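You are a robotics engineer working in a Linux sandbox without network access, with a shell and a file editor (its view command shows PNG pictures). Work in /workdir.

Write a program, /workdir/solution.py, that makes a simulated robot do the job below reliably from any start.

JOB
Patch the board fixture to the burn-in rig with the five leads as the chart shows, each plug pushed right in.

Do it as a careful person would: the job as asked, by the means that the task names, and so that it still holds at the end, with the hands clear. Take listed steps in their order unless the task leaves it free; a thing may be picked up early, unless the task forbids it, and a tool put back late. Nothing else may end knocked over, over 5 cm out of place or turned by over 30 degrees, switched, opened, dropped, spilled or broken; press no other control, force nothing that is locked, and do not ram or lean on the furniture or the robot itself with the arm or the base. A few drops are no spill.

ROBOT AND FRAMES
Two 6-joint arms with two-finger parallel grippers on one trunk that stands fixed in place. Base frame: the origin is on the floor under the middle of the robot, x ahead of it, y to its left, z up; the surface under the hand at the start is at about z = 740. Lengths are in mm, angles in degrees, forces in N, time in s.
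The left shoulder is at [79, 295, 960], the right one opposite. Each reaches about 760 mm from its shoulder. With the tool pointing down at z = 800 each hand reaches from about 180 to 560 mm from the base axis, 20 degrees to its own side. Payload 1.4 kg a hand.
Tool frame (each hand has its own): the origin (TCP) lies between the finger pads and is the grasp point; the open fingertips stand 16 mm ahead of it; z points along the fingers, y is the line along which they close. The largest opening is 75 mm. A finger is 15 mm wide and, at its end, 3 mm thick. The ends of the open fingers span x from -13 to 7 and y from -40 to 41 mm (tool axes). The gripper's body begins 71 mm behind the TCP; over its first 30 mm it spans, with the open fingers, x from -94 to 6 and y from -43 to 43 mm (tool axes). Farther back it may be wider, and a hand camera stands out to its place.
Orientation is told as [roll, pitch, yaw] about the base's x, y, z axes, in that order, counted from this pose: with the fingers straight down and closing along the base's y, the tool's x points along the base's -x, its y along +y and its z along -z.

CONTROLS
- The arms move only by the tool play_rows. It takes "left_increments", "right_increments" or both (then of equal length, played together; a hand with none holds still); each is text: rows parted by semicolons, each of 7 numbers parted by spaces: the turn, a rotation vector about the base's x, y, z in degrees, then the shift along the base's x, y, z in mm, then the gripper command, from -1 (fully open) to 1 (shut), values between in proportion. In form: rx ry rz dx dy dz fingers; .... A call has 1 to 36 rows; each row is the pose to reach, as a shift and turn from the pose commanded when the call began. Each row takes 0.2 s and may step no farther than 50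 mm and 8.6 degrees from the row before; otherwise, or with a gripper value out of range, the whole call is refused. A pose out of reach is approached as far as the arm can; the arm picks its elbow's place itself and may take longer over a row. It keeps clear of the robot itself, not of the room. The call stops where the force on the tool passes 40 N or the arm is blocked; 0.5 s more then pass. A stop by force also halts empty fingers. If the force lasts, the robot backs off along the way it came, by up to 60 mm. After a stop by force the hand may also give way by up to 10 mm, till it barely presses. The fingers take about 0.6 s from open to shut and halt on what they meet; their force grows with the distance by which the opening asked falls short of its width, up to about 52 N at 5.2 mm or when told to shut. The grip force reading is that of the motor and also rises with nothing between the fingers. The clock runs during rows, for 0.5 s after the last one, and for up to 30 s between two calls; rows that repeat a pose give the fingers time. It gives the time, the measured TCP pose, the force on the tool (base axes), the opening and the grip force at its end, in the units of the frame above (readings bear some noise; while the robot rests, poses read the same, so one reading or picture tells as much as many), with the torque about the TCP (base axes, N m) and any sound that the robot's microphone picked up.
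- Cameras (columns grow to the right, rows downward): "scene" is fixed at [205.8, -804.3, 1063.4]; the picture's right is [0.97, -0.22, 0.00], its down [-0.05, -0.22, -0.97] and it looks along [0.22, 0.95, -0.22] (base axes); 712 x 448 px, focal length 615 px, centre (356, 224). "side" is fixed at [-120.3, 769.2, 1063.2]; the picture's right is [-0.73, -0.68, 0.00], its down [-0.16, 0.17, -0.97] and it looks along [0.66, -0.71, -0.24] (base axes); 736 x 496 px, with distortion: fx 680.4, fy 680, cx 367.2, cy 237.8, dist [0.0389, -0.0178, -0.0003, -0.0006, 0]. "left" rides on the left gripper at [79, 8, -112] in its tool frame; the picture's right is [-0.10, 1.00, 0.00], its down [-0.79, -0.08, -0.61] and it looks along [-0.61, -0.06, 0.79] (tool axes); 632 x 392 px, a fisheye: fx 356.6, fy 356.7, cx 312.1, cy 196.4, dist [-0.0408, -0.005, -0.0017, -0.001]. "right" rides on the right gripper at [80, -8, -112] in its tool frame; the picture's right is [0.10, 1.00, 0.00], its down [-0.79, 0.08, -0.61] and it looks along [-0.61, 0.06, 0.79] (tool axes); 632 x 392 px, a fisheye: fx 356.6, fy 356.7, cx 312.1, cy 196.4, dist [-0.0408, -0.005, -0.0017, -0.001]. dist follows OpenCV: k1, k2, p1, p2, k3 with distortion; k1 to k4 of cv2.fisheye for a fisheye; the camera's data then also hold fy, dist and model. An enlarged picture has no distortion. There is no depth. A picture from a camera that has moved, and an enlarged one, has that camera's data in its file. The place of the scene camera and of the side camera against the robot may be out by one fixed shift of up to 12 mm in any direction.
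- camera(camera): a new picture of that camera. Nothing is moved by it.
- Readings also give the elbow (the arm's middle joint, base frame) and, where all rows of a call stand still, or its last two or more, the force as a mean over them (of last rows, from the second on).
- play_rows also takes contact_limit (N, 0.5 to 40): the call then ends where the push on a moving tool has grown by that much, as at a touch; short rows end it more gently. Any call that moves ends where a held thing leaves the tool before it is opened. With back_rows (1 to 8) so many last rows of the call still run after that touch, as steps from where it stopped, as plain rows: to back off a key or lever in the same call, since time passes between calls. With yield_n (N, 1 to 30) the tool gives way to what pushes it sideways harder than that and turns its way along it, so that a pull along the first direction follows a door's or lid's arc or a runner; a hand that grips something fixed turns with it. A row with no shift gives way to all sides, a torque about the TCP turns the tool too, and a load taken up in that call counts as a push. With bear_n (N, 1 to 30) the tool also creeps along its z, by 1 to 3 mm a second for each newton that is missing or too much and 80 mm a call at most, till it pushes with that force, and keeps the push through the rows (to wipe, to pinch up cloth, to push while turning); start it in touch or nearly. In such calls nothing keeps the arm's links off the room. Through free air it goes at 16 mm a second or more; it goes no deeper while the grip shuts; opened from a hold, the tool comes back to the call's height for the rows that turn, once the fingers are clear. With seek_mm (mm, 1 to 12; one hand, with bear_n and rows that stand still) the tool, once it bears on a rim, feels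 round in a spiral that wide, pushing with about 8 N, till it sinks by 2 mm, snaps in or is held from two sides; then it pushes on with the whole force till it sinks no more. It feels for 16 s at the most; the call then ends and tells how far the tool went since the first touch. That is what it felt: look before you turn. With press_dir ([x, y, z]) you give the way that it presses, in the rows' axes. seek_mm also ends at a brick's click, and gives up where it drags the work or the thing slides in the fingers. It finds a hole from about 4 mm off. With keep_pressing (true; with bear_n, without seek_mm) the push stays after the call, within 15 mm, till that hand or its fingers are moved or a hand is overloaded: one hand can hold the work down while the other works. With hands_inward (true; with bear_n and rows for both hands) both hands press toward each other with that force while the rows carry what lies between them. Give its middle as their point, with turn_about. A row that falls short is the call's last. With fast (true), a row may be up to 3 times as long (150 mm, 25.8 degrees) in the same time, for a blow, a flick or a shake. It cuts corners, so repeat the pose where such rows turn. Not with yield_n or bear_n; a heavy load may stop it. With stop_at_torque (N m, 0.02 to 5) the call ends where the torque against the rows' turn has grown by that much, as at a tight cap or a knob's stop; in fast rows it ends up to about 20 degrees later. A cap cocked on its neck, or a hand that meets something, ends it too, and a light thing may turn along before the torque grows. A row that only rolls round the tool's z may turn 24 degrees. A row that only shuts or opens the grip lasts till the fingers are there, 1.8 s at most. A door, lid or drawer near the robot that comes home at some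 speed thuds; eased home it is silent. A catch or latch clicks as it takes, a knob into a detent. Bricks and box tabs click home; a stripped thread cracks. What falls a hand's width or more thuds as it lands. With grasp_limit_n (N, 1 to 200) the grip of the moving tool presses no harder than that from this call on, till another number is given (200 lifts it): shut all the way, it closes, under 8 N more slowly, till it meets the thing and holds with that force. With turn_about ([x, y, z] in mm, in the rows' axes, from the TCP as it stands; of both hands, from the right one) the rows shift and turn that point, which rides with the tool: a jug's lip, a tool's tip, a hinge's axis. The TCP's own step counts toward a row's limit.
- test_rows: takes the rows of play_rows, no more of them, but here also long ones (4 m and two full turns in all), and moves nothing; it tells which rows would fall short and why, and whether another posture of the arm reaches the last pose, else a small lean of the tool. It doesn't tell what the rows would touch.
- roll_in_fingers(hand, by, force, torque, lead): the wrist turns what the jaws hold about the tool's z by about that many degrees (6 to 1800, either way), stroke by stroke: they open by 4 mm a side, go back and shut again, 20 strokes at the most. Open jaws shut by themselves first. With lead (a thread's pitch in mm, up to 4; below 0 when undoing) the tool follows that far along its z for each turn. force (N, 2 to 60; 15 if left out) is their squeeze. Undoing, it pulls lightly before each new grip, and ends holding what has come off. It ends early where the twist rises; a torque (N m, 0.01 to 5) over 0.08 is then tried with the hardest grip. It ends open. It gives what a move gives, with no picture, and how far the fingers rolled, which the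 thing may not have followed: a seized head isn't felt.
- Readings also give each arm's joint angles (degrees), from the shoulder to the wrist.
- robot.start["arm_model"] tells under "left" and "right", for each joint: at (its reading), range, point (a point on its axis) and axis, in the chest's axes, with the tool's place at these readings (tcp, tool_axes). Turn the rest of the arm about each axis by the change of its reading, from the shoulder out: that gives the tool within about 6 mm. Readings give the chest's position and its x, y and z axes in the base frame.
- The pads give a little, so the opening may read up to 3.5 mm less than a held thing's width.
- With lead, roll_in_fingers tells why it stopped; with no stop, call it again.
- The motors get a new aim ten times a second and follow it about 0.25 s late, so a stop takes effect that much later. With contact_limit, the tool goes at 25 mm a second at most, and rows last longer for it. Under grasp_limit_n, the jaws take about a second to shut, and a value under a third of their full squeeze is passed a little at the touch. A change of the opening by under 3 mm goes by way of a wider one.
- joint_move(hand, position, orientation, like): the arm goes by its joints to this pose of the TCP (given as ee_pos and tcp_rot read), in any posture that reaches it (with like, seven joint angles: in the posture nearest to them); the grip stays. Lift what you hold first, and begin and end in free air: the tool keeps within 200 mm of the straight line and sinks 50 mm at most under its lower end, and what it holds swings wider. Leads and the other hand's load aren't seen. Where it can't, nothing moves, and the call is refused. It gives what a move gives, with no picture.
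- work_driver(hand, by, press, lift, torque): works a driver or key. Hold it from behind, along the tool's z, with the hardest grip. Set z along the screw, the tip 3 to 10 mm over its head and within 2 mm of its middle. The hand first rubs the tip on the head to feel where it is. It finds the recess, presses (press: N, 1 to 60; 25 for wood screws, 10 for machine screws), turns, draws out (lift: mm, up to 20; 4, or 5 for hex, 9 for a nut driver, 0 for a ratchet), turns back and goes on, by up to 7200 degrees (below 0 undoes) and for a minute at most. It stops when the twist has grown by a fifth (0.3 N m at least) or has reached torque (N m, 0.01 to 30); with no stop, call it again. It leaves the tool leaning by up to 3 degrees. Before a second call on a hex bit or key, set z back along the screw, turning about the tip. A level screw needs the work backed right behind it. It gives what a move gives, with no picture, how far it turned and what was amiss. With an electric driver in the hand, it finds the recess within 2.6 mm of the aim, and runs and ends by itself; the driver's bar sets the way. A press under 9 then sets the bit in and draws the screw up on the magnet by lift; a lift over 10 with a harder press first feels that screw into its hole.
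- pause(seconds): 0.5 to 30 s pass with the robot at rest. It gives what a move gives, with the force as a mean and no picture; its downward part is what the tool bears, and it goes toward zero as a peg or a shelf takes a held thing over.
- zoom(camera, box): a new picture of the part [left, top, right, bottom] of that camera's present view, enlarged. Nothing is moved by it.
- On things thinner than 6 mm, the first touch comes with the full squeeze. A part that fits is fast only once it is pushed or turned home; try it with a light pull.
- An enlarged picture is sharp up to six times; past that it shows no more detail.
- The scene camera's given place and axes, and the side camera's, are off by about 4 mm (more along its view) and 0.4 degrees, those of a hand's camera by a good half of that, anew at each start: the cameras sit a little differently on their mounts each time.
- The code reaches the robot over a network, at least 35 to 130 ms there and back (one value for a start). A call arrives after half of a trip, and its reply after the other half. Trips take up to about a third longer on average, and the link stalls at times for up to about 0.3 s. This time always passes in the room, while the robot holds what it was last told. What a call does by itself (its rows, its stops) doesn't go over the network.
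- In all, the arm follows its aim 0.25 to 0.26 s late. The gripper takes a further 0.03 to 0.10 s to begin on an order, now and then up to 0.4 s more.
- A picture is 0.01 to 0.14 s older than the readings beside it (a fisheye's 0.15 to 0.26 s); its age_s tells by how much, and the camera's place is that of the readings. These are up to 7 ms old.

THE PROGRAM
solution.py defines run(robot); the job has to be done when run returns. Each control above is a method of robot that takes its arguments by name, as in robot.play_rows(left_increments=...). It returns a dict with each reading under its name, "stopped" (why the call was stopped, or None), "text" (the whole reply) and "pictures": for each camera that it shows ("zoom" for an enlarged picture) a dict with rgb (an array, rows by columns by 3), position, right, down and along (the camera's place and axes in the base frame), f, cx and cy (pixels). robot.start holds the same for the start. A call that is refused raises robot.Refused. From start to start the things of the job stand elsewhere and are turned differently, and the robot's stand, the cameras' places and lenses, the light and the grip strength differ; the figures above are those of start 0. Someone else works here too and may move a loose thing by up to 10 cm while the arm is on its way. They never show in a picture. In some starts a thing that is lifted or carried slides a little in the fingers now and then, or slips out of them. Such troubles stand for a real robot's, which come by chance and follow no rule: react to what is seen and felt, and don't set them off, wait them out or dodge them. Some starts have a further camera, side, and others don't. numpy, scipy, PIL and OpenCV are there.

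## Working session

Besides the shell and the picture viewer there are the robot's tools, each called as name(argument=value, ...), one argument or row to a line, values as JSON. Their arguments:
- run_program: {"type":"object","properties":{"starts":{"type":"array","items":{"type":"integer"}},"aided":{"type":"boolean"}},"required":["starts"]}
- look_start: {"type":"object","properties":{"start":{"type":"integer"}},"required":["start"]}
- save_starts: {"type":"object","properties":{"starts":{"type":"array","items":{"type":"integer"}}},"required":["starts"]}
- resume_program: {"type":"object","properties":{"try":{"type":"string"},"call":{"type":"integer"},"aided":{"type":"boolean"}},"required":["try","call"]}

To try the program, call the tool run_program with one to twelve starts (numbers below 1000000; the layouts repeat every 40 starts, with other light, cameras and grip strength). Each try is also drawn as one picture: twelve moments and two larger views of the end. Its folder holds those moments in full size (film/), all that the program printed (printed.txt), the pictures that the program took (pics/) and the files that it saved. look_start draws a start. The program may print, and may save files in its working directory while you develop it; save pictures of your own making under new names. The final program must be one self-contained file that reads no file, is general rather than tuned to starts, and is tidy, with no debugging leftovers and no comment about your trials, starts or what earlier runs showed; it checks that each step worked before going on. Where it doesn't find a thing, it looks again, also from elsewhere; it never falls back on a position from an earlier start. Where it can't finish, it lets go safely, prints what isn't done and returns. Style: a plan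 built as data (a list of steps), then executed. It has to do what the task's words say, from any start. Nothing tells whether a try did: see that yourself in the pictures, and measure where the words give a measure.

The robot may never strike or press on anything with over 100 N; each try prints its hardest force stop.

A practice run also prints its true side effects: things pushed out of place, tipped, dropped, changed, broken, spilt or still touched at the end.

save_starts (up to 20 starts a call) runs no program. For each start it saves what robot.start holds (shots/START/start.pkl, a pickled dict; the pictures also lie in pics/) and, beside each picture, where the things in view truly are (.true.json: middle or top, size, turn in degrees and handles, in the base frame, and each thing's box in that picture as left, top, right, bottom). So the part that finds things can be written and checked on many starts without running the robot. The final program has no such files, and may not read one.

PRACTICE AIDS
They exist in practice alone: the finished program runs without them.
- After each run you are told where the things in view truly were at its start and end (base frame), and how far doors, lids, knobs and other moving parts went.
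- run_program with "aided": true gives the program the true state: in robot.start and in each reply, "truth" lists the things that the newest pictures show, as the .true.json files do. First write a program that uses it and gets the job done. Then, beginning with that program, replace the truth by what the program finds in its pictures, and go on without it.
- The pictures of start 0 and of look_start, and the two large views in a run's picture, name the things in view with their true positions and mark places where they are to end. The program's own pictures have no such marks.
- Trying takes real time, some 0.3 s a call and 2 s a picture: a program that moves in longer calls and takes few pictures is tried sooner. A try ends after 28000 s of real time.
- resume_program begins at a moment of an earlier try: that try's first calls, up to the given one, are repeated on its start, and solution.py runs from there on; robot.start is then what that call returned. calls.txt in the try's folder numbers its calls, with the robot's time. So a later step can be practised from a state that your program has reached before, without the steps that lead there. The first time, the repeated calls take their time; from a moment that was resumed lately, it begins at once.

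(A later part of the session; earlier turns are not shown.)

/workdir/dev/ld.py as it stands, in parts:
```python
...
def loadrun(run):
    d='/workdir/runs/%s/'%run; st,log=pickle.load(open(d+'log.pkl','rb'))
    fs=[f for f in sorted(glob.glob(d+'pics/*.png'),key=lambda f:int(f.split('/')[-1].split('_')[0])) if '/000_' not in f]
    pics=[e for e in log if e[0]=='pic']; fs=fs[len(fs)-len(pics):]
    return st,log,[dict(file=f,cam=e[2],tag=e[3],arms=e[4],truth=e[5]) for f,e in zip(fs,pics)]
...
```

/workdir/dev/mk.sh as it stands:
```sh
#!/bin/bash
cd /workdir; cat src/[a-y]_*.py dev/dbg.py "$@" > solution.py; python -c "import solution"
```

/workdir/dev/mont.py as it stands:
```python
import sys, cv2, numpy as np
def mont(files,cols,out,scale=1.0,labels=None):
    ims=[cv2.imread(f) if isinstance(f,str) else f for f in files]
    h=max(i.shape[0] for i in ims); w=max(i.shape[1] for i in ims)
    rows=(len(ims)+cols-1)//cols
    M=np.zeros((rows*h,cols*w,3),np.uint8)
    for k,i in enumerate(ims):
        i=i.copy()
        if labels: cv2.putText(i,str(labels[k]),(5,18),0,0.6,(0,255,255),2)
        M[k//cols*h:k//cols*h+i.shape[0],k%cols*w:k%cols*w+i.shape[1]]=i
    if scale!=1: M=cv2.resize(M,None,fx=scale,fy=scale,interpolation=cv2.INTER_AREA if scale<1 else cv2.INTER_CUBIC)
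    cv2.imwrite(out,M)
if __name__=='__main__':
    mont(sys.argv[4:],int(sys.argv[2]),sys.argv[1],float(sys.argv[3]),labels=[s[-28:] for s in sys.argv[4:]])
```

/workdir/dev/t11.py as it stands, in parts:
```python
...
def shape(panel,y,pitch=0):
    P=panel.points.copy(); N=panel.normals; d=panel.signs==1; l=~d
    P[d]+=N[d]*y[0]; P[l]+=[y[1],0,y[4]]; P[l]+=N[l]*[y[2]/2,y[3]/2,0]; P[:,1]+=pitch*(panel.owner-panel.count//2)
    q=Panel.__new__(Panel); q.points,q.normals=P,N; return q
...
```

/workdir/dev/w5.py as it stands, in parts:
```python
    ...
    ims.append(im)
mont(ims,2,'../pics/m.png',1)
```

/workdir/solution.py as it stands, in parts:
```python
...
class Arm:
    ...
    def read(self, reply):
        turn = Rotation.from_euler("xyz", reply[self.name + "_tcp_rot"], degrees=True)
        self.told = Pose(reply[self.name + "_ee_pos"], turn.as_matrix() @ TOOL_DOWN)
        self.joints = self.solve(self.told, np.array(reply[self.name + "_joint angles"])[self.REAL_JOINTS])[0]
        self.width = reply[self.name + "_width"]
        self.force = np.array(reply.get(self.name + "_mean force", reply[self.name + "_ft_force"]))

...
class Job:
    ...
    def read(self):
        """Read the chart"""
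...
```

run_program(
  starts=[19,3],
  aided=true,
)

```text
start 19: the program crashed; ended at 0 s after 0 calls; force stops 0; side effects: none; picture: runs/026_start19/film.png
truly, at the start (base frame, mm): red lead middle [334.0, -282.0, 743.0]; red plug middle [328.0, -178.0, 746.0], turned -24.0 degrees; red plug middle [285.0, -190.0, 746.0], turned -16.0 degrees; black lead middle [524.0, 358.0, 743.0]; black plug middle [555.0, 259.0, 746.0], turned -89.0 degrees; black plug middle [511.0, 255.0, 746.0], turned -79.0 degrees; yellow lead middle [256.0, 338.0, 743.0]; yellow plug middle [287.0, 239.0, 746.0], turned -60.0 degrees; yellow plug middle [243.0, 235.0, 746.0], turned -89.0 degrees; blue lead middle [410.0, 281.0, 743.0]; blue plug middle [391.0, 179.0, 746.0], turned -106.0 degrees; blue plug middle [350.0, 196.0, 746.0], turned -140.0 degrees; white lead middle [450.0, -326.0, 743.0]; white plug middle [467.0, -224.0, 746.0], turned -56.0 degrees; white plug middle [423.0, -226.0, 746.0], turned -52.0 degrees; patch chart middle [709.0, 120.0, 873.0], turned -93.0 degrees
truly, at the end (base frame, mm): red lead middle [334.0, -282.0, 743.0]; red plug middle [328.0, -178.0, 746.0], turned -24.0 degrees; red plug middle [285.0, -190.0, 746.0], turned -16.0 degrees; black lead middle [524.0, 358.0, 743.0]; black plug middle [555.0, 259.0, 746.0], turned -89.0 degrees; black plug middle [511.0, 255.0, 746.0], turned -79.0 degrees; yellow lead middle [256.0, 338.0, 743.0]; yellow plug middle [287.0, 239.0, 746.0], turned -60.0 degrees; yellow plug middle [243.0, 235.0, 746.0], turned -89.0 degrees; blue lead middle [410.0, 281.0, 743.0]; blue plug middle [391.0, 179.0, 746.0], turned -106.0 degrees; blue plug middle [350.0, 196.0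, 746.0], turned -140.0 degrees; white lead middle [450.0, -326.0, 743.0]; white plug middle [467.0, -224.0, 746.0], turned -56.0 degrees; white plug middle [423.0, -226.0, 746.0], turned -52.0 degrees; patch chart middle [709.0, 120.0, 873.0], turned -93.0 degrees
Traceback (most recent call last):
  File "solution.py", line 1513, in run
    try: _run(robot)
         ~~~~^^^^^^^
  File "solution.py", line 1452, in run
    if not (execute(job, [(job.survey,)], 2) and execute(job, [(job.read,)], 2)):
            ~~~~~~~^^^^^^^^^^^^^^^^^^^^^^^^^
  File "solution.py", line 1439, in execute
    step(*arguments)
    ~~~~^^^^^^^^^^^^
  File "solution.py", line 1485, in g
    if before: before(*a,**k)
               ~~~~~~^^^^^^^^
  File "solution.py", line 1505, in before
    rb,j.body.robot=j.body.robot,None; CK[DBG['n']]=pickle.dumps(j); j.body.robot=rb; DBG['job']=j
                                                    ~~~~~~~~~~~~^^^
_pickle.PicklingError: Can't pickle <class '<run_path>.Job'>: import of module '<run_path>' failed

During handling of the above exception, another exception occurred:

Traceback (most recent call last):
  File "solution.py", line 1516, in run
    j=DBG['job']; open('notes.txt','w').write('\n'.join(TXT)+'\n'); pickle.dump(CK,open('ck.pkl','wb'))
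      ~~~^^^^^^^
KeyError: 'job'

start 3: the program crashed; ended at 0 s after 0 calls; force stops 0; side effects: none; picture: runs/026_start3/film.png
truly, at the start (base frame, mm): red lead middle [370.0, -271.0, 743.0]; red plug middle [424.0, -182.0, 746.0], turned -58.0 degrees; red plug middle [382.0, -168.0, 746.0], turned -51.0 degrees; black lead middle [664.0, 386.0, 743.0]; black plug middle [715.0, 296.0, 746.0], turned -76.0 degrees; black plug middle [673.0, 282.0, 746.0], turned -67.0 degrees; yellow lead middle [429.0, 406.0, 745.0]; yellow plug middle [408.0, 304.0, 746.0], turned -115.0 degrees; yellow plug middle [368.0, 323.0, 746.0], turned -115.0 degrees; blue lead middle [432.0, 387.0, 744.0]; blue plug middle [498.0, 308.0, 746.0], turned -175.0 degrees; blue plug middle [459.0, 288.0, 746.0], turned 165.0 degrees; white lead middle [585.0, -255.0, 743.0]; white plug middle [556.0, -155.0, 746.0], turned -30.0 degrees; white plug middle [517.0, -176.0, 746.0], turned -26.0 degrees
truly, at the end (base frame, mm): red lead middle [370.0, -271.0, 743.0]; red plug middle [424.0, -182.0, 746.0], turned -58.0 degrees; red plug middle [382.0, -168.0, 746.0], turned -51.0 degrees; black lead middle [664.0, 386.0, 743.0]; black plug middle [715.0, 296.0, 746.0], turned -76.0 degrees; black plug middle [673.0, 282.0, 746.0], turned -67.0 degrees; yellow lead middle [429.0, 406.0, 745.0]; yellow plug middle [408.0, 304.0, 746.0], turned -115.0 degrees; yellow plug middle [368.0, 323.0, 746.0], turned -115.0 degrees; blue lead middle [432.0, 387.0, 744.0]; blue plug middle [498.0, 308.0, 746.0], turned -175.0 degrees; blue plug middle [459.0, 288.0, 746.0], turned 165.0 degrees; white lead middle [585.0, -255.0, 743.0]; white plug middle [556.0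, -155.0, 746.0], turned -30.0 degrees; white plug middle [517.0, -176.0, 746.0], turned -26.0 degrees
Traceback (most recent call last):
  File "solution.py", line 1513, in run
    try: _run(robot)
         ~~~~^^^^^^^
  File "solution.py", line 1452, in run
    if not (execute(job, [(job.survey,)], 2) and execute(job, [(job.read,)], 2)):
            ~~~~~~~^^^^^^^^^^^^^^^^^^^^^^^^^
  File "solution.py", line 1439, in execute
    step(*arguments)
    ~~~~^^^^^^^^^^^^
  File "solution.py", line 1485, in g
    if before: before(*a,**k)
               ~~~~~~^^^^^^^^
  File "solution.py", line 1505, in before
    rb,j.body.robot=j.body.robot,None; CK[DBG['n']]=pickle.dumps(j); j.body.robot=rb; DBG['job']=j
                                                    ~~~~~~~~~~~~^^^
_pickle.PicklingError: Can't pickle <class '<run_path>.Job'>: import of module '<run_path>' failed

During handling of the above exception, another exception occurred:

Traceback (most recent call last):
  File "solution.py", line 1516, in run
    j=DBG['job']; open('notes.txt','w').write('\n'.join(TXT)+'\n'); pickle.dump(CK,open('ck.pkl','wb'))
      ~~~^^^^^^^
KeyError: 'job'
```

```bash
cd /workdir; python - <<'E'
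s=open('dev/dbg.py').read()
s=s.replace("CK={}\n","""CK={}
import sys,types
_m=sys.modules['ckmod']=types.ModuleType('ckmod')
for _c in (Job,Lead,Body,Arm,Bench,Panel,Pose,View): _c.__module__='ckmod'; setattr(_m,_c.__name__,_c)
""")
open('dev/dbg.py','w').write(s)
E
dev/mk.sh; wc -l solution.py
```

```text
1520 solution.py
```

run_program(
  starts=[19],
  aided=true,
)

```text
start 19: the program ran to its end; ended at 934 s after 368 calls; force stops 0; side effects: none; picture: runs/027_start19/film.png
truly, at the start (base frame, mm): red lead middle [334.0, -282.0, 743.0]; red plug middle [328.0, -178.0, 746.0], turned -24.0 degrees; red plug middle [285.0, -190.0, 746.0], turned -16.0 degrees; black lead middle [524.0, 358.0, 743.0]; black plug middle [555.0, 259.0, 746.0], turned -89.0 degrees; black plug middle [511.0, 255.0, 746.0], turned -79.0 degrees; yellow lead middle [256.0, 338.0, 743.0]; yellow plug middle [287.0, 239.0, 746.0], turned -60.0 degrees; yellow plug middle [243.0, 235.0, 746.0], turned -89.0 degrees; blue lead middle [410.0, 281.0, 743.0]; blue plug middle [391.0, 179.0, 746.0], turned -106.0 degrees; blue plug middle [350.0, 196.0, 746.0], turned -140.0 degrees; white lead middle [450.0, -326.0, 743.0]; white plug middle [467.0, -224.0, 746.0], turned -56.0 degrees; white plug middle [423.0, -226.0, 746.0], turned -52.0 degrees; patch chart middle [709.0, 120.0, 873.0], turned -93.0 degrees
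truly, at the end (base frame, mm): red lead middle [468.0, 90.0, 882.0]; red plug middle [505.0, 128.0, 808.0], turned -46.0 degrees; red plug middle [403.0, 100.0, 784.0], turned 21.0 degrees; black lead middle [537.0, 345.0, 743.0]; black plug middle [556.0, 233.0, 746.0], turned 100.0 degrees; black plug middle [511.0, 255.0, 746.0], turned -118.0 degrees; yellow lead middle [443.0, -14.0, 867.0]; yellow plug middle [505.0, -16.0, 808.0], turned 134.0 degrees; yellow plug middle [403.0, 59.0, 784.0], turned -124.0 degrees; blue lead middle [492.0, -59.0, 845.0]; blue plug middle [403.0, -60.0, 784.0], turned -159.0 degrees; blue plug middle [505.0, 20.0, 808.0], turned 134.0 degrees; white lead middle [455.0, -54.0, 887.0]; white plug middle [505.0, -88.0, 808.0], turned -46.0 degrees; white plug middle [403.0, -20.0, 784.0], turned 21.0 degrees
[257] Pick up the black lead: the black plug is no longer there
[257] Backing off: the left hand cannot reach [558. 358. 894.]
[271] Pick up the black lead: the black plug is no longer there
[287] Pick up the black lead: the black plug is no longer there
[294] Pick up the black lead: the left hand cannot reach [552. 321. 940.]
[299] Pick up the black lead: the left hand cannot reach [551. 320. 940.]
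[368] Not done: ['black']
```

```bash
cd /workdir; cut -c1-170 runs/027_start19/notes.txt | sed -n '1,36p'; echo; grep -n -A32 "FETCH black" runs/027_start19/notes.txt | cut -c1-150 | head -50
```

```text
   0 SURVEY
  37 fix [406.4  30.3 770.9] 1.6 [8, 7]
  45 chart [('white', 0, 1), ('yellow', 2, 3), ('blue', 3, 0), ('black', 4, 2), ('red', 6, 4)] [688.1 152.3 837.7]
  45 FETCH white
  48  lying 12 None None sh0.29 sc0.33 T:bla [-81.7 112.1 -54.6] t90
  49  lying 12 None None sh0.25 sc0.27 T:bla [-81.7 112.1 -54.6] t90
  52  lying 12 None None sh0.16 sc0.24 T:bla [-82.2 101.4 -44.1] t90
  53  lying 12 None None sh0.30 sc0.27 T:bla [-82.2 101.4 -44.1] t90
  54  lying 12 None None sh0.19 sc0.14 T:bla [-79.   84.7 -45. ] t90
  55  lying 12 None None sh0.11 sc0.14 T:bla [-79.   84.7 -45. ] t90
  56  lying 12 None None sh0.32 sc0.19 T:bla [-241.2 -213.4    0.5] t90
  57  lying 12 None None sh0.38 sc0.24 T:bla [-241.2 -213.4    0.5] t90
  61  lying 12 [ 478.4 -217.6  737.2] 95 sh0.82 sc0.77 T:whi [-11.4  -6.4   8.8] t90
  62  lying 12 None None sh0.44 sc0.43 T:whi [-237.7  183.6    6.7] t90
  63  lying 12 None None sh0.42 sc0.38 T:whi [-237.7  183.6    6.7] t90
  64  lying 12 None None sh0.37 sc0.38 T:whi [ -24.3 -150.7  -55.3] t90
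  65  lying 12 None None sh0.39 sc0.39 T:whi [ -24.3 -150.7  -55.3] t90
  65  grasp right [ 478.4 -217.6  737.2] 55.0
  68  lying 12 [ 469.6 -221.3  738.8] 95 sh0.84 sc0.64 T:whi [-2.6 -2.7  7.2] t90
  69  lying 12 [ 425.7 -224.   735.3] 94 sh0.85 sc0.65 T:whi [-2.7 -2.  10.7] t90
  69  grasp right [ 425.7 -224.   735.3] 55.0
  71  lying 16 [ 424.5 -219.   733.1] 95 sh0.73 sc0.77 T:whi [-1.5 -7.  12.9] t90
  73  lying 6 [ 425.7 -220.3  737.6] 95 sh0.78 sc0.86 T:whi [-2.7 -5.7  8.4] t90
  76  held right 10.8 [-1.3  0.3 16.5] a56 s1 r-0 from [-2.  -0.4 16. ] a55 s0 r0 sh0.71 sc0.78
  78 SHARE white
  83  standing 55 [363.3 -62.8 881.5] [ 8.4 -4.7 -1. ] tilt [-0.5 -0.4] sh0.82 sc0.73 T:whi [-11.3  -3.2  -0.5] t3
  85  standing 16 [359.2 -59.9 882.9] [-4.1  2.9  1.3] tilt [-0.5 -0.3] sh0.77 sc0.68 T:whi [-7.2 -6.1 -1.9] t3
  87  standing 6 [357.7 -60.  883. ] [-1.4 -0.   0.1] tilt [-0.5 -0.3] sh0.66 sc0.72 T:whi [-5.7 -6.  -2. ] t3
  89  standing 4 [356.1 -58.3 884.3] [-1.6  1.7  1.4] tilt [-0.5 -0.3] sh0.84 sc0.75 T:whi [-4.1 -6.7 -1.3] t2
  91  held left 10.8 [ 3.4  0.  12.2] a55 s-0 r0 from [ 3.1  0.8 12.4] a55 s-0 r-5 sh0.76 sc0.72
  91 CONNECT_RIG white
  94   tip [-2.2  0.5 13.3] tr0.79 ps0.82 [ 4.1  0.  11.5] a55 s-0 r0 F [-1.7 -0.4 -0.3] T:whi [ -7.2 -11.3  28. ] t1
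  96   tip [-2.2  0.3 -0.6] tr0.72 ps0.76 [ 4.3  0.1 11.2] a55 s0 r0 F [-1.7 -0.7  1.3] T:whi [ -8.2 -11.3  14. ] t1
  98   tip [-0.9 -0.1 -3.9] tr0.68 ps0.69 [ 4.9  0.1 11. ] a55 s0 r0 F [-5.8  0.   2.2] T:whi [ -6.2 -13.3  11. ] t1
 100   tip [-0.9 -0.  -9.3] tr0.65 ps0.83 [ 4.4  0.1 11.1] a55 s0 r0 F [-3.3 -0.5  7.2] T:whi [ -6.2 -13.3   5. ] t2
 101   STOP None [('heard', 'snap')]

99: 248 FETCH black
100- 251  lying 12 [549.7 273.4 746.3] -86 sh0.66 sc0.67 T:bla [  5.3 -14.4  -0.3] t90
101- 251  grasp left [549.7 273.4 746.3] 55.0
102- 254  lying 12 None None sh0.14 sc0.23 T:bla [-18.2 -27.1  -1.8] t90
103- 255  lying 12 None None sh0.14 sc0.26 T:bla [-18.2 -27.1  -1.8] t90
104- 256  lying 12 None None sh0.04 sc0.13 T:bla [-22.2 -27.1  -1.8] t90
105- 257  lying 12 None None sh0.09 sc0.14 T:bla [-22.2 -27.1  -1.8] t90
106- 257 ## Pick up the black lead: the black plug is no longer there
107- 257 RECOVER
108- 257 ## Backing off: the left hand cannot reach [558. 358. 894.]
109: 257 FETCH black
110- 260  lying 12 [550.1 273.1 748.8] -86 sh0.46 sc0.52 T:bla [  4.9 -14.1  -2.8] t90
111- 261  lying 12 None None sh0.25 sc0.18 T:blu [-256.7  -32.3    1.1] t0
112- 262  lying 12 None None sh0.32 sc0.23 T:blu [-256.7  -32.3    1.1] t0
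113- 262  grasp left [550.1 273.1 748.8] 55.0
114- 265  lying 12 [548.7 280.9 737.9] -83 sh0.80 sc0.54 T:bla [  6.3 -21.9   8.1] t90
115- 266  lying 12 None None sh0.43 sc0.66 T:bla [  6.5 -35.1   0.7] t90
116- 267  lying 12 None None sh0.23 sc0.51 T:bla [  6.5 -35.1   0.7] t90
117- 267  grasp left [548.7 280.9 737.9] 55.0
118- 269  lying 16 [545.2 277.  737.2] -83 sh0.84 sc0.75 T:bla [  9.8 -18.    8.8] t90
119- 271  lying 6 None None sh0.23 sc0.45 T:bla [  9.8 -36.    8.8] t90
120- 271 ## Pick up the black lead: the black plug is no longer there
121- 271 RECOVER
122: 275 FETCH black
123- 278  lying 12 [549.7 255.5 746.9] -88 sh0.68 sc0.68 T:bla [  5.3 -14.5  -0.9] t90
124- 278  grasp left [549.7 255.5 746.9] 55.0
125- 281  lying 12 [550.4 263.4 737.5] -86 sh0.85 sc0.69 T:bla [  4.6 -22.4   8.5] t90
126- 282  lying 12 None None sh0.46 sc0.48 T:bla [  1.3 -37.9   0.6] t90
127- 283  lying 12 None None sh0.38 sc0.43 T:bla [  1.3 -37.9   0.6] t90
128- 283  grasp left [550.4 263.4 737.5] 55.0
129- 285  lying 16 [546.2 260.1 737.1] -86 sh0.85 sc0.74 T:bla [  8.8 -19.1   8.9] t90
130- 287  lying 6 None None sh0.76 sc0.43 T:bla [  9.8 -27.1   8.9] t90
131- 287 ## Pick up the black lead: the black plug is no longer there
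132- 287 RECOVER
133: 291 FETCH black
134- 294  lying 12 [551.4 248.3 745.9] -90 sh0.66 sc0.68 T:bla [  4.6 -15.3   0.1] t90
135- 294  grasp left [551.4 248.3 745.9] 55.0
136- 294 ## Pick up the black lead: the left hand cannot reach [552. 321. 940.]
137- 294 RECOVER
138: 296 FETCH black
139- 299  lying 12 [550.8 247.5 747.3] -91 sh0.68 sc0.67 T:bla [  5.2 -14.5  -1.3] t90
140- 299  grasp left [550.8 247.5 747.3] 55.0
141- 299 ## Pick up the black lead: the left hand cannot reach [551. 320. 940.]
142- 299 RECOVER
143- 301 FETCH red
144- 309  lying 12 [ 336.9 -176.1  740.7] 107 sh0.89 sc0.75 T:red [-8.9 -1.9  5.3] t90
145- 310  lying 12 [ 294.2 -190.   736.4] 107 sh0.89 sc0.76 T:red [-9.2 -0.   9.6] t90
146- 310  grasp right [ 294.2 -190.   736.4] 55.0
147- 313  lying 12 [ 288.2 -191.   737.7] 107 sh0.71 sc0.68 T:red [-3.2  1.   8.3] t90
148- 314  lying 12 [ 330.3 -176.8  733.7] 108 sh0.67 sc0.68 T:red [-2.3 -1.2 12.3] t90
```

```bash
cd /workdir/dev; cat > v2.py <<'E'
from ld import *
run=sys.argv[1]; ns=[int(x) for x in sys.argv[2].split(',')] if ',' in sys.argv[2] else range(*[int(x) for x in sys.argv[2].split(':')]); cols=int(sys.argv[3]) if len(sys.argv)>3 else 4; h=int(sys.argv[4]) if len(sys.argv)>4 else 300
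st,log,pics=loadrun(run); N=[e[1] for e in log if e[0]=='pic']
S=[(n,p) for n,p in zip(N,pics) if n in ns]; ims=[cv2.imread(p['file']) for n,p in S]
ims=[cv2.resize(i,None,fx=h/i.shape[0],fy=h/i.shape[0],interpolation=cv2.INTER_AREA) for i in ims]
rows=[]; row=[]
for (n,p),i in zip(S,ims):
    cv2.putText(i,'%d %s'%(n,p['tag']),(4,15),0,.5,(0,255,255),2)
    if sum(j.shape[1] for j in row)+i.shape[1]>cols*h: rows.append(np.hstack(row)); row=[]
    row.append(i)
rows.append(np.hstack(row)); w=max(r.shape[1] for r in rows)
cv2.imwrite('../pics/m.png',np.vstack([np.pad(r,((0,0),(0,w-r.shape[1]),(0,0))) for r in rows]))
E
python v2.py 027_start19 250:272 5 290
```

```text
(no output)
```

View /workdir/pics/m.png

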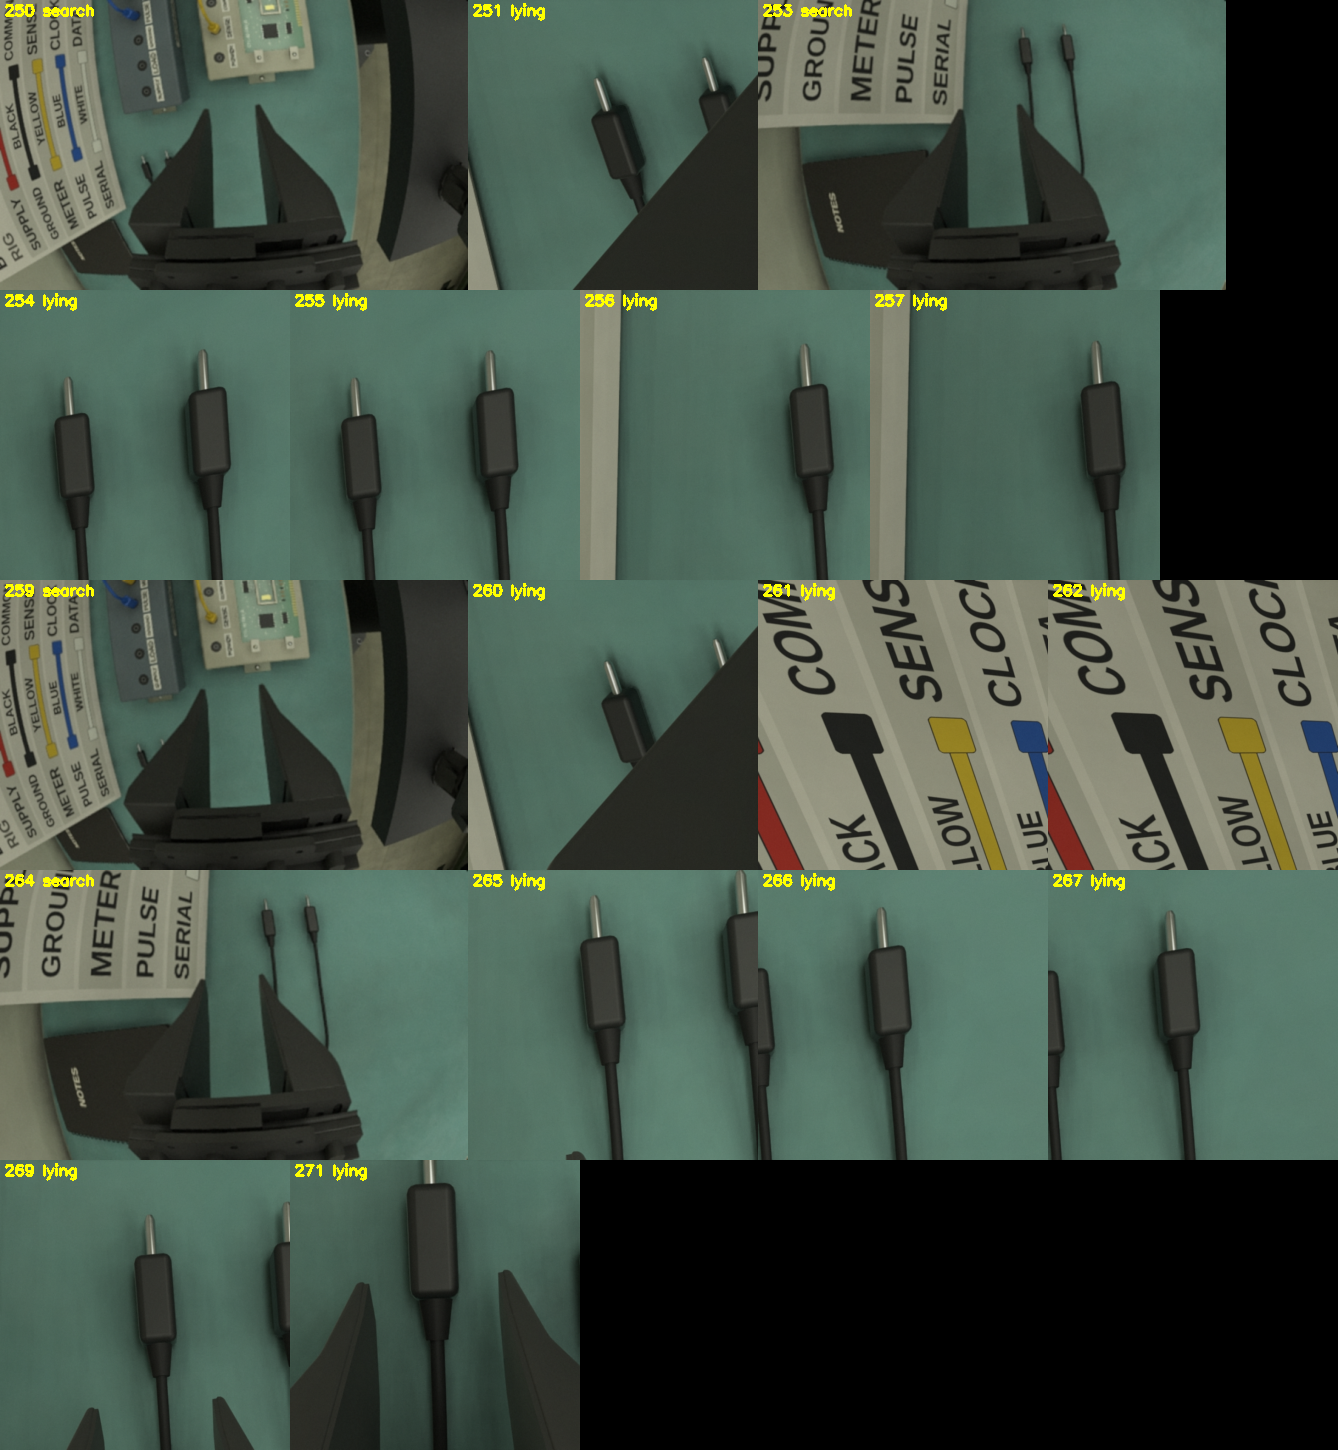

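```bash
cd /workdir; ls; wc -l src/*.py dev/*.py; cat dev/mk.sh; cat src/a_geom.py src/b_arm.py
```

```text
dev
pics
runs
shots
solution.py
src
start0
   152 src/a_geom.py
   252 src/b_arm.py
   200 src/c_board.py
   144 src/d_site.py
   102 src/e_plug.py
    67 src/f_chart.py
    56 src/g_search.py
   133 src/h_insert.py
   325 src/i_job.py
    25 src/j_run.py
    18 dev/an4.py
    61 dev/ba0.py
    32 dev/cam.py
    64 dev/dbg.py
    21 dev/e1.py
    22 dev/e2.py
    22 dev/e3.py
    39 dev/e4.py
    16 dev/e5.py
    19 dev/e6.py
    16 dev/e7.py
   105 dev/j0.py
    77 dev/j1.py
   119 dev/j2.py
    35 dev/kin.py
    26 dev/ld.py
    26 dev/lib0.py
    14 dev/mont.py
    53 dev/mot0.py
    15 dev/plot.py
     9 dev/t1.py
    26 dev/t10.py
    28 dev/t11.py
    19 dev/t12.py
    25 dev/t13.py
    16 dev/t2.py
    27 dev/t3.py
    25 dev/t4.py
    15 dev/t5.py
     7 dev/t6.py
    14 dev/t7.py
    15 dev/t8.py
    19 dev/t9.py
    25 dev/u1.py
     8 dev/u10.py
    16 dev/u11.py
    10 dev/u12.py
    16 dev/u13.py
    19 dev/u2.py
    10 dev/u3.py
    11 dev/u4.py
    12 dev/u5.py
     8 dev/u6.py
    14 dev/u7.py
    23 dev/u8.py
    12 dev/u9.py
     6 dev/ut.py
     6 dev/v1.py
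    12 dev/v2.py
    30 dev/w1.py
    18 dev/w2.py
    16 dev/w3.py
    21 dev/w4.py
    24 dev/w5.py
    23 dev/x1.py
    18 dev/x2.py
    21 dev/x3.py
     7 dev/x4.py
    40 dev/x5.py
    26 dev/x6.py
  2953 total
#!/bin/bash
cd /workdir; cat src/[a-y]_*.py dev/dbg.py "$@" > solution.py; python -c "import solution"
import itertools

import cv2
import numpy as np
from scipy import ndimage
from scipy.optimize import least_squares
from scipy.spatial.transform import Rotation

HANDS = ("left", "right")
UP = np.array([0.0, 0.0, 1.0])
TOOL_DOWN = np.diag([-1.0, 1.0, -1.0])


class Trouble(Exception):
    """A step did not work out."""


# ---------------------------------------------------------------- geometry

def rot(vector):
    """Matrix of a rotation vector in degrees."""
    return cv2.Rodrigues(np.radians(np.asarray(vector, float)))[0]


def unrot(matrix):
    return Rotation.from_matrix(matrix).as_rotvec(degrees=True)


def unit(vector):
    vector = np.asarray(vector, float)
    return vector / np.maximum(np.linalg.norm(vector, axis=-1, keepdims=True), 1e-9)


def norm(vector):
    return float(np.linalg.norm(vector))


def wrap(angle):
    return (angle + 180.0) % 360.0 - 180.0


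def heading(vector):
    return float(np.degrees(np.arctan2(vector[1], vector[0])))


def level(yaw):
    return rot([0, 0, yaw])[:, 0]


def slanted(yaw, slant):
    """Tool axes with the fingers raised by slant from straight down toward yaw."""
    return rot([0, 0, yaw]) @ rot([0, -slant, 0]) @ TOOL_DOWN


class Pose:
    """A frame: its origin p and its axes R (as columns) in the parent frame."""

    def __init__(self, p=(0, 0, 0), R=np.eye(3)):
        self.p, self.R = np.array(p, float), np.array(R, float)

    def __matmul__(self, other):
        return Pose(self.p + self.R @ other.p, self.R @ other.R)

    def inverse(self):
        return Pose(-self.R.T @ self.p, self.R.T)

    def out(self, points):
        return np.asarray(points, float) @ self.R.T + self.p

    def into(self, points):
        return (np.asarray(points, float) - self.p) @ self.R

    def moved(self, shift, turn=(0, 0, 0)):
        return Pose(self.p + shift, rot(turn) @ self.R)

    def toward(self, other, share):
        return self.moved(share * (other.p - self.p), share * unrot(other.R @ self.R.T))

    def distance(self, other):
        """The length of the way to another pose, a degree of turn counting as 4.5 mm."""
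        return max(norm(other.p - self.p), 4.5 * norm(unrot(other.R @ self.R.T)))


class View:
    """A picture with its lens and the camera's pose."""

    def __init__(self, picture):
        axes = np.array([picture["right"], picture["down"], picture["along"]], float).T
        self.told = self.pose = Pose(picture["position"], Rotation.from_matrix(axes).as_matrix())
        self.focal = np.array([picture["f"], picture.get("fy", picture["f"])], float)
        self.centre = np.array([picture["cx"], picture["cy"]], float)
        self.dist = np.array(picture["dist"], float) if picture.get("model") == "fisheye" else None
        self.rgb = np.ascontiguousarray(picture["rgb"])
        self.size = np.array(self.rgb.shape[1::-1])
        self.clear = np.ones(self.rgb.shape[:2], np.uint8)      # 0 where the gripper is in the way

    def _bend(self, angle):
        return 1 + sum(k * angle ** (2 * i + 2) for i, k in enumerate(self.dist))

    def pixels(self, local):
        """Pixels of points given in the camera's frame."""
        flat, depth = local[..., :2], local[..., 2:]
        if self.dist is None:
            return flat / np.maximum(depth, 1e-3) * self.focal + self.centre
        radius = np.maximum(np.linalg.norm(flat, axis=-1, keepdims=True), 1e-9)
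        angle = np.minimum(np.arctan2(radius, depth), 1.5)
        return flat / radius * angle * self._bend(angle) * self.focal + self.centre

    def project(self, points):
        return self.pixels(self.pose.into(points))

    def rays(self, pixels):
        """Unit directions of pixels in the camera's frame."""
        flat = (np.asarray(pixels, float) - self.centre) / self.focal
        if self.dist is None:
            return unit(np.concatenate([flat, np.ones_like(flat[..., :1])], -1))
        angle = radius = np.linalg.norm(flat, axis=-1, keepdims=True)
        for _ in range(6):
            angle = radius / self._bend(angle)
        return np.concatenate([unit(flat) * np.sin(angle), np.cos(angle)], -1)

    def on_height(self, pixels, z):
        ray = self.rays(pixels) @ self.pose.R.T
        return self.pose.p + ray * (z - self.pose.p[2]) / np.minimum(ray[..., 2:], -1e-3)

    def inside(self, pixels, margin=2):
        return ((pixels > margin) & (pixels < self.size - margin)).all(-1)

    def shows(self, pixels, margin=2):
        columns, rows = np.moveaxis(np.clip(pixels, 0, self.size - 1).astype(int), -1, 0)
        return self.inside(pixels, margin) & (self.clear[rows, columns] > 0)

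    def smooth(self, sigma):
        return cv2.GaussianBlur(self.rgb.astype(np.float32), (0, 0), sigma)

    def flattened(self, plane, rows, columns):
        """The picture as a map of a frame's x-y plane, where it shows that, and the map's points."""
        grid = np.meshgrid(rows, columns, [0.0], indexing="ij")
        points = plane.out(np.stack(grid, -1)[:, :, 0])
        pixels = self.project(points)
        visible = self.shows(pixels) & (self.pose.into(points)[..., 2] > 20)
        return sample(self.smooth(0.5), pixels), visible, points


def sample(image, pixels):
    """Values of an image at fractional pixels."""
    pixels = np.asarray(pixels, np.float32) - 0.5
    grid = pixels.reshape(-1, pixels.shape[-2], 2)
    values = cv2.remap(image, grid, None, cv2.INTER_LINEAR, borderMode=cv2.BORDER_REPLICATE)
    return values.reshape(pixels.shape[:-1] + image.shape[2:])


# ---------------------------------------------------------------- arms

JOINT_STIFFNESS = np.array([80.0, 80.0, 80.0, 10.0, 10.0, 10.0])   # N m per radian
SHAKE = np.array([0.45, 0.75, -0.95, 1.1, -0.85, 0.7])             # degrees lost to friction
WIDE_OPEN, NARROWEST_HOLD = 75.0, 9.3


class Arm:
    """Kinematics of one arm, its last readings and the pose it was last told."""

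    REAL_JOINTS = [0, 1, 3, 4, 5, 6]
    # Errors in degrees: six joint offsets, and sag per N m of the large and the wrist joints.
    ERROR_PRIOR = np.r_[np.zeros(6), 0.1, 0.3]
    ERROR_SPREAD = np.r_[[2.5] * 6, 0.04, 0.15]

    def __init__(self, start, name):
        model = start["arm_model"][name]
        chest = Pose(start["chest position"], np.array(start["chest axes"]).T)
        self.name, self.side = name, 1 if name == "left" else -1
        self.zero = np.array(model["at"])[self.REAL_JOINTS]
        self.limits = np.array(model["range"])[self.REAL_JOINTS]
        self.points = chest.out(model["point"])[self.REAL_JOINTS]
        self.axes = unit(np.array(model["axis"])[self.REAL_JOINTS] @ chest.R.T)
        tool_axes = Rotation.from_matrix(np.array(model["tool_axes"]).T).as_matrix()
        self.home = chest @ Pose(model["tcp"], tool_axes)
        self.wrist = self.home.into(self.points[5]) * [1, 1, 0] + self.home.into(self.points[4]) * UP
        self.limits[2, 0] += 18     # keeps the elbow from stretching out
        self.read(start)
        self.aim, self.opening = self.joints, WIDE_OPEN
        self.fisheye = View(start["pictures"][name])
        self.mount = self.told_mount = self.told.inverse() @ self.fisheye.told
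        self.errors, self.droop = self.ERROR_PRIOR.copy(), np.zeros(6)
        self.plug = None    # the pose in the tool of the plug that the hand holds

    def read(self, reply):
        turn = Rotation.from_euler("xyz", reply[self.name + "_tcp_rot"], degrees=True)
        self.told = Pose(reply[self.name + "_ee_pos"], turn.as_matrix() @ TOOL_DOWN)
        self.joints = self.solve(self.told, np.array(reply[self.name + "_joint angles"])[self.REAL_JOINTS])[0]
        self.width = reply[self.name + "_width"]
        self.force = np.array(reply.get(self.name + "_mean force", reply[self.name + "_ft_force"]))

    def chain(self, joints):
        """The tool's pose, and a point and the axis of each joint."""
        R, t, points, axes = np.eye(3), np.zeros(3), [], []
        for point, axis, angle in zip(self.points, self.axes, joints - self.zero):
            points.append(R @ point + t)
            axes.append(R @ axis)
            R = R @ rot(axis * angle)
            t = points[-1] - R @ point
        return Pose(t, R) @ self.home, np.array(points), np.array(axes)

    def tool(self, joints):
        return self.chain(joints)[0]

    def solve(self, pose, joints=None):
        """Joint angles for a pose and the room left to the nearest limit (below 0: no reach)."""
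        if joints is None:
            yaw = heading(pose.out(self.wrist) - self.points[0])
            pitch, swing, roll = Rotation.from_matrix(rot([0, 0, -yaw]) @ pose.R @ TOOL_DOWN).as_euler("YXZ", True)
            joints = [-self.side * yaw, 20, 100, wrap(pitch + 60), 90 + self.side * swing, self.side * roll]
        joints = np.array(joints, float)
        for _ in range(40):
            tool, points, axes = self.chain(joints)
            miss = np.r_[pose.p - tool.p, 200 * np.radians(unrot(pose.R @ tool.R.T))]
            if norm(miss) < 0.03:
                return joints, min((joints - self.limits[:, 0]).min(),
                                   (self.limits[:, 1] - joints).min())
            jac = np.c_[np.cross(axes, tool.p - points), 200 * axes].T
            step = np.degrees(np.linalg.solve(jac.T @ jac + 30 * np.eye(6), jac.T @ miss))
            joints += step * min(1, 25 / max(np.abs(step).max(), 1e-9))
        return joints, -norm(miss)

    def weight_torques(self, joints):
        """Rough torques of the links' weight, in two columns: large joints and wrist joints."""
        tool, points, axes = self.chain(joints)
        loads = ((1, 14, points[1:3].mean(0)), (2, 10, points[2:4].mean(0)), (4, 7, points[4]),
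                 (5, 9, tool.out([-44, 0, -110])))
        torques = np.zeros(6)
        for last, weight, centre in loads:
            torques[:last + 1] -= weight * np.cross(axes, centre - points)[:last + 1, 2] / 1000
        return torques[:, None] * np.repeat(np.eye(2), 3, 0)

    def bend(self, joints):
        """How far the joints truly stand from their readings."""
        return self.errors[:6] + self.weight_torques(joints) @ self.errors[6:]

    def true_tool(self, joints):
        return self.tool(joints + self.bend(joints))

    def room(self, pose):
        return self.solve(pose)[1]

    def reach(self, pose, near=None, leeway=0.0):
        """The aim at which the tool truly rests at this pose, or short of it by leeway degrees."""
        joints, room = self.solve(pose, near)
        aim = joints - self.bend(joints) - self.droop
        within = np.clip(aim, self.limits[:, 0] + 1.5, self.limits[:, 1] - 1.5)
        if room < -leeway - 3 or np.abs(aim - within).max() > leeway:
            raise Trouble(f"the {self.name} hand cannot reach {pose.p.round()}")
        return within

    @property
    def pose(self):
        return self.true_tool(self.joints)

    @property
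    def aimed(self):
        return self.true_tool(self.aim + self.droop)

    def gripper(self):
        """Corners, in the tool, of convex pieces that cover the fingers and the gripper's body."""
        tip = np.array([[6, 0, 17], [6, 4, 17], [-13, 0, 17], [6, 10, -14], [-30, 0, -14]])
        root = np.array([[6, 0, -14], [6, 10, -14], [-30, 0, -14], [6, 32, -71], [-94, 0, -71]])
        body = np.array([[x, y, z] for x in (8, -94) for y in (-46, 46) for z in (-66, -80)])
        return [(part + [0, self.width / 2, 0]) * [1, s, 1] for part in (tip, root) for s in (1, -1)] + [body]

    def pushing(self, joints, point, force):
        """The aim at which the soft joints make a point of the tool exert a force."""
        tool, points, axes = self.chain(joints)
        torques = np.cross(axes, tool.out(point) - points) @ force / 1000
        return joints + np.degrees(torques / JOINT_STIFFNESS)


class Body:
    """Moves the arms along joint paths and takes pictures."""

    def __init__(self, robot):
        self.robot, self.heard = robot, ""
        self.arms = [Arm(robot.start, name) for name in HANDS]

    def other(self, arm):
        return self.arms[arm is self.arms[0]]

    def _rows(self, before, after):
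        """Splits a step of both arms' joints till it fits into rows."""
        for arm, a, b in zip(self.arms, before, after):
            start, end = arm.tool(a), arm.tool(b)
            if norm(end.p - start.p) > 47 or norm(unrot(end.R @ start.R.T)) > 8 or norm(b - a) > 12:
                middle = (before + after) / 2
                return self._rows(before, middle) + self._rows(middle, after)
        return [after]

    def play(self, paths):
        """Plays joint paths {arm: [joints, ...]} together."""
        count = max(len(path) for path in paths.values())
        full = [[arm.aim] + list(paths.get(arm, [])) for arm in self.arms]
        steps = np.array([path + path[-1:] * (count + 1 - len(path)) for path in full]).swapaxes(0, 1)
        rows = [row for a, b in zip(steps, steps[1:]) for row in self._rows(a, b)]
        for first in range(0, len(rows), 36):
            texts = {}
            for i, arm in enumerate(self.arms):
                if arm in paths:
                    base, lines = arm.tool(arm.aim), []
                    for row in rows[first:first + 36]:
                        arm.aim, tool = row[i], arm.tool(row[i])
                        numbers = (*unrot(tool.R @ base.R.T), *(tool.p - base.p), 1 - 2 * arm.opening / WIDE_OPEN)
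                        lines.append(" ".join(f"{n:.3f}" for n in numbers))
                    texts[arm.name + "_increments"] = ";".join(lines)
            stopped = self.call("play_rows", **texts)["stopped"]
            for arm in self.arms:
                if stopped:
                    arm.aim = arm.joints
                if arm.plug and arm.width < NARROWEST_HOLD:
                    arm.plug, stopped = None, f"the {arm.name} hand lost its plug"
            if stopped:
                raise Trouble(stopped)

    def call(self, control, **arguments):
        reply = getattr(self.robot, control)(**arguments)
        for arm in self.arms:
            arm.read(reply)
        self.heard += str(reply.get("heard", ""))
        return reply

    @staticmethod
    def settling(joints, size=1.0):
        """A dying shake that works the joints' friction off."""
        return Body.shaken([joints] * 10, size * np.linspace(1.3, 0.7, 10)) + [joints, joints]

    @staticmethod
    def shaken(path, sizes):
        swings = np.array(path) + np.outer(sizes * (-1) ** np.arange(len(path)), SHAKE)
        return list(np.repeat(swings, 2, 0))

    @staticmethod
    def line(arm, *poses, step=30.0):
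        """The joint path along straight lines from the present aim through the poses."""
        start, joints, path = arm.aimed, arm.aim, []
        for pose in poses:
            count = int(start.distance(pose) / step) + 1
            for k in range(count):
                joints = arm.reach(start.toward(pose, (k + 1) / count), joints)
                path.append(joints)
            start = pose
        return path

    def move(self, arm, *poses, step=30.0, settle=False):
        path = self.line(arm, *poses, step=step)
        self.play({arm: path + (self.settling(path[-1]) if settle else path[-1:])})
        if settle:
            arm.droop += 0.45 * (np.clip(arm.joints - arm.aim, -0.8, 0.8) - arm.droop)

    def creep(self, arm, pose):
        """Goes a short way slowly, shaking the friction off all along."""
        path = self.line(arm, pose, step=3)
        self.play({arm: self.shaken(path, 0.9) + self.settling(path[-1], 0.85)[8:]})

    def travel(self, *stations):
        """Takes the hands through free air by their joints, to each station {arm: pose} in turn."""
        paths = {arm: [arm.aim] for station in stations for arm in station}
        for station in stations + ({},):
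            for arm, path in paths.items():
                path.append(arm.reach(station[arm], leeway=25) if arm in station else path[-1])
        self.play({arm: path[1:] for arm, path in paths.items()})

    def together(self, *stations, step=30.0):
        """Takes both hands along straight lines to each station {arm: pose} in turn."""
        paths, starts = {arm: [arm.aim] for arm in self.arms}, {arm: arm.aimed for arm in self.arms}
        for goals in stations:
            count = int(max(starts[arm].distance(goals[arm]) for arm in goals) / step) + 1
            for k, arm in itertools.product(range(count), self.arms):
                paths[arm].append(arm.reach(starts[arm].toward(goals[arm], (k + 1) / count), paths[arm][-1]))
            starts = goals
        self.play({arm: path[1:] + path[-1:] for arm, path in paths.items()})

    def fingers(self, arm, opening):
        arm.opening, arm.plug = opening, None
        self.play({arm: [arm.aim] * 5})

    def picture(self, name, box=None):
        if box is None:
            return self.robot.camera(camera=name)["pictures"][name]
        return self.robot.zoom(camera=name, box=box)["pictures"]["zoom"]

    def look(self, arm, points=None):
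        """A picture of the hand's camera, enlarged round these points if there are any."""
        box, frame = None, arm.fisheye.size
        if points is not None:
            pixels = np.clip(arm.fisheye.pixels((arm.pose @ arm.mount).into(points)), 0, frame)
            half = max(np.ptp(pixels, axis=0).max() / 2, 40)
            if half < 165:
                middle = np.clip((pixels.max(0) + pixels.min(0)) / 2, half, frame - half)
                box = [int(edge) for edge in (*(middle - half), *(middle + half))]
        view = View(self.picture(arm.name, box))
        arm.joints = arm.solve(view.told @ arm.told_mount.inverse(), arm.joints)[0]
        view.pose = arm.pose @ arm.mount
        for part in arm.gripper():
            corners = view.pixels(arm.mount.into(part)).astype(np.int32)
            cv2.fillConvexPoly(view.clear, cv2.convexHull(corners), 0)
        return view
```

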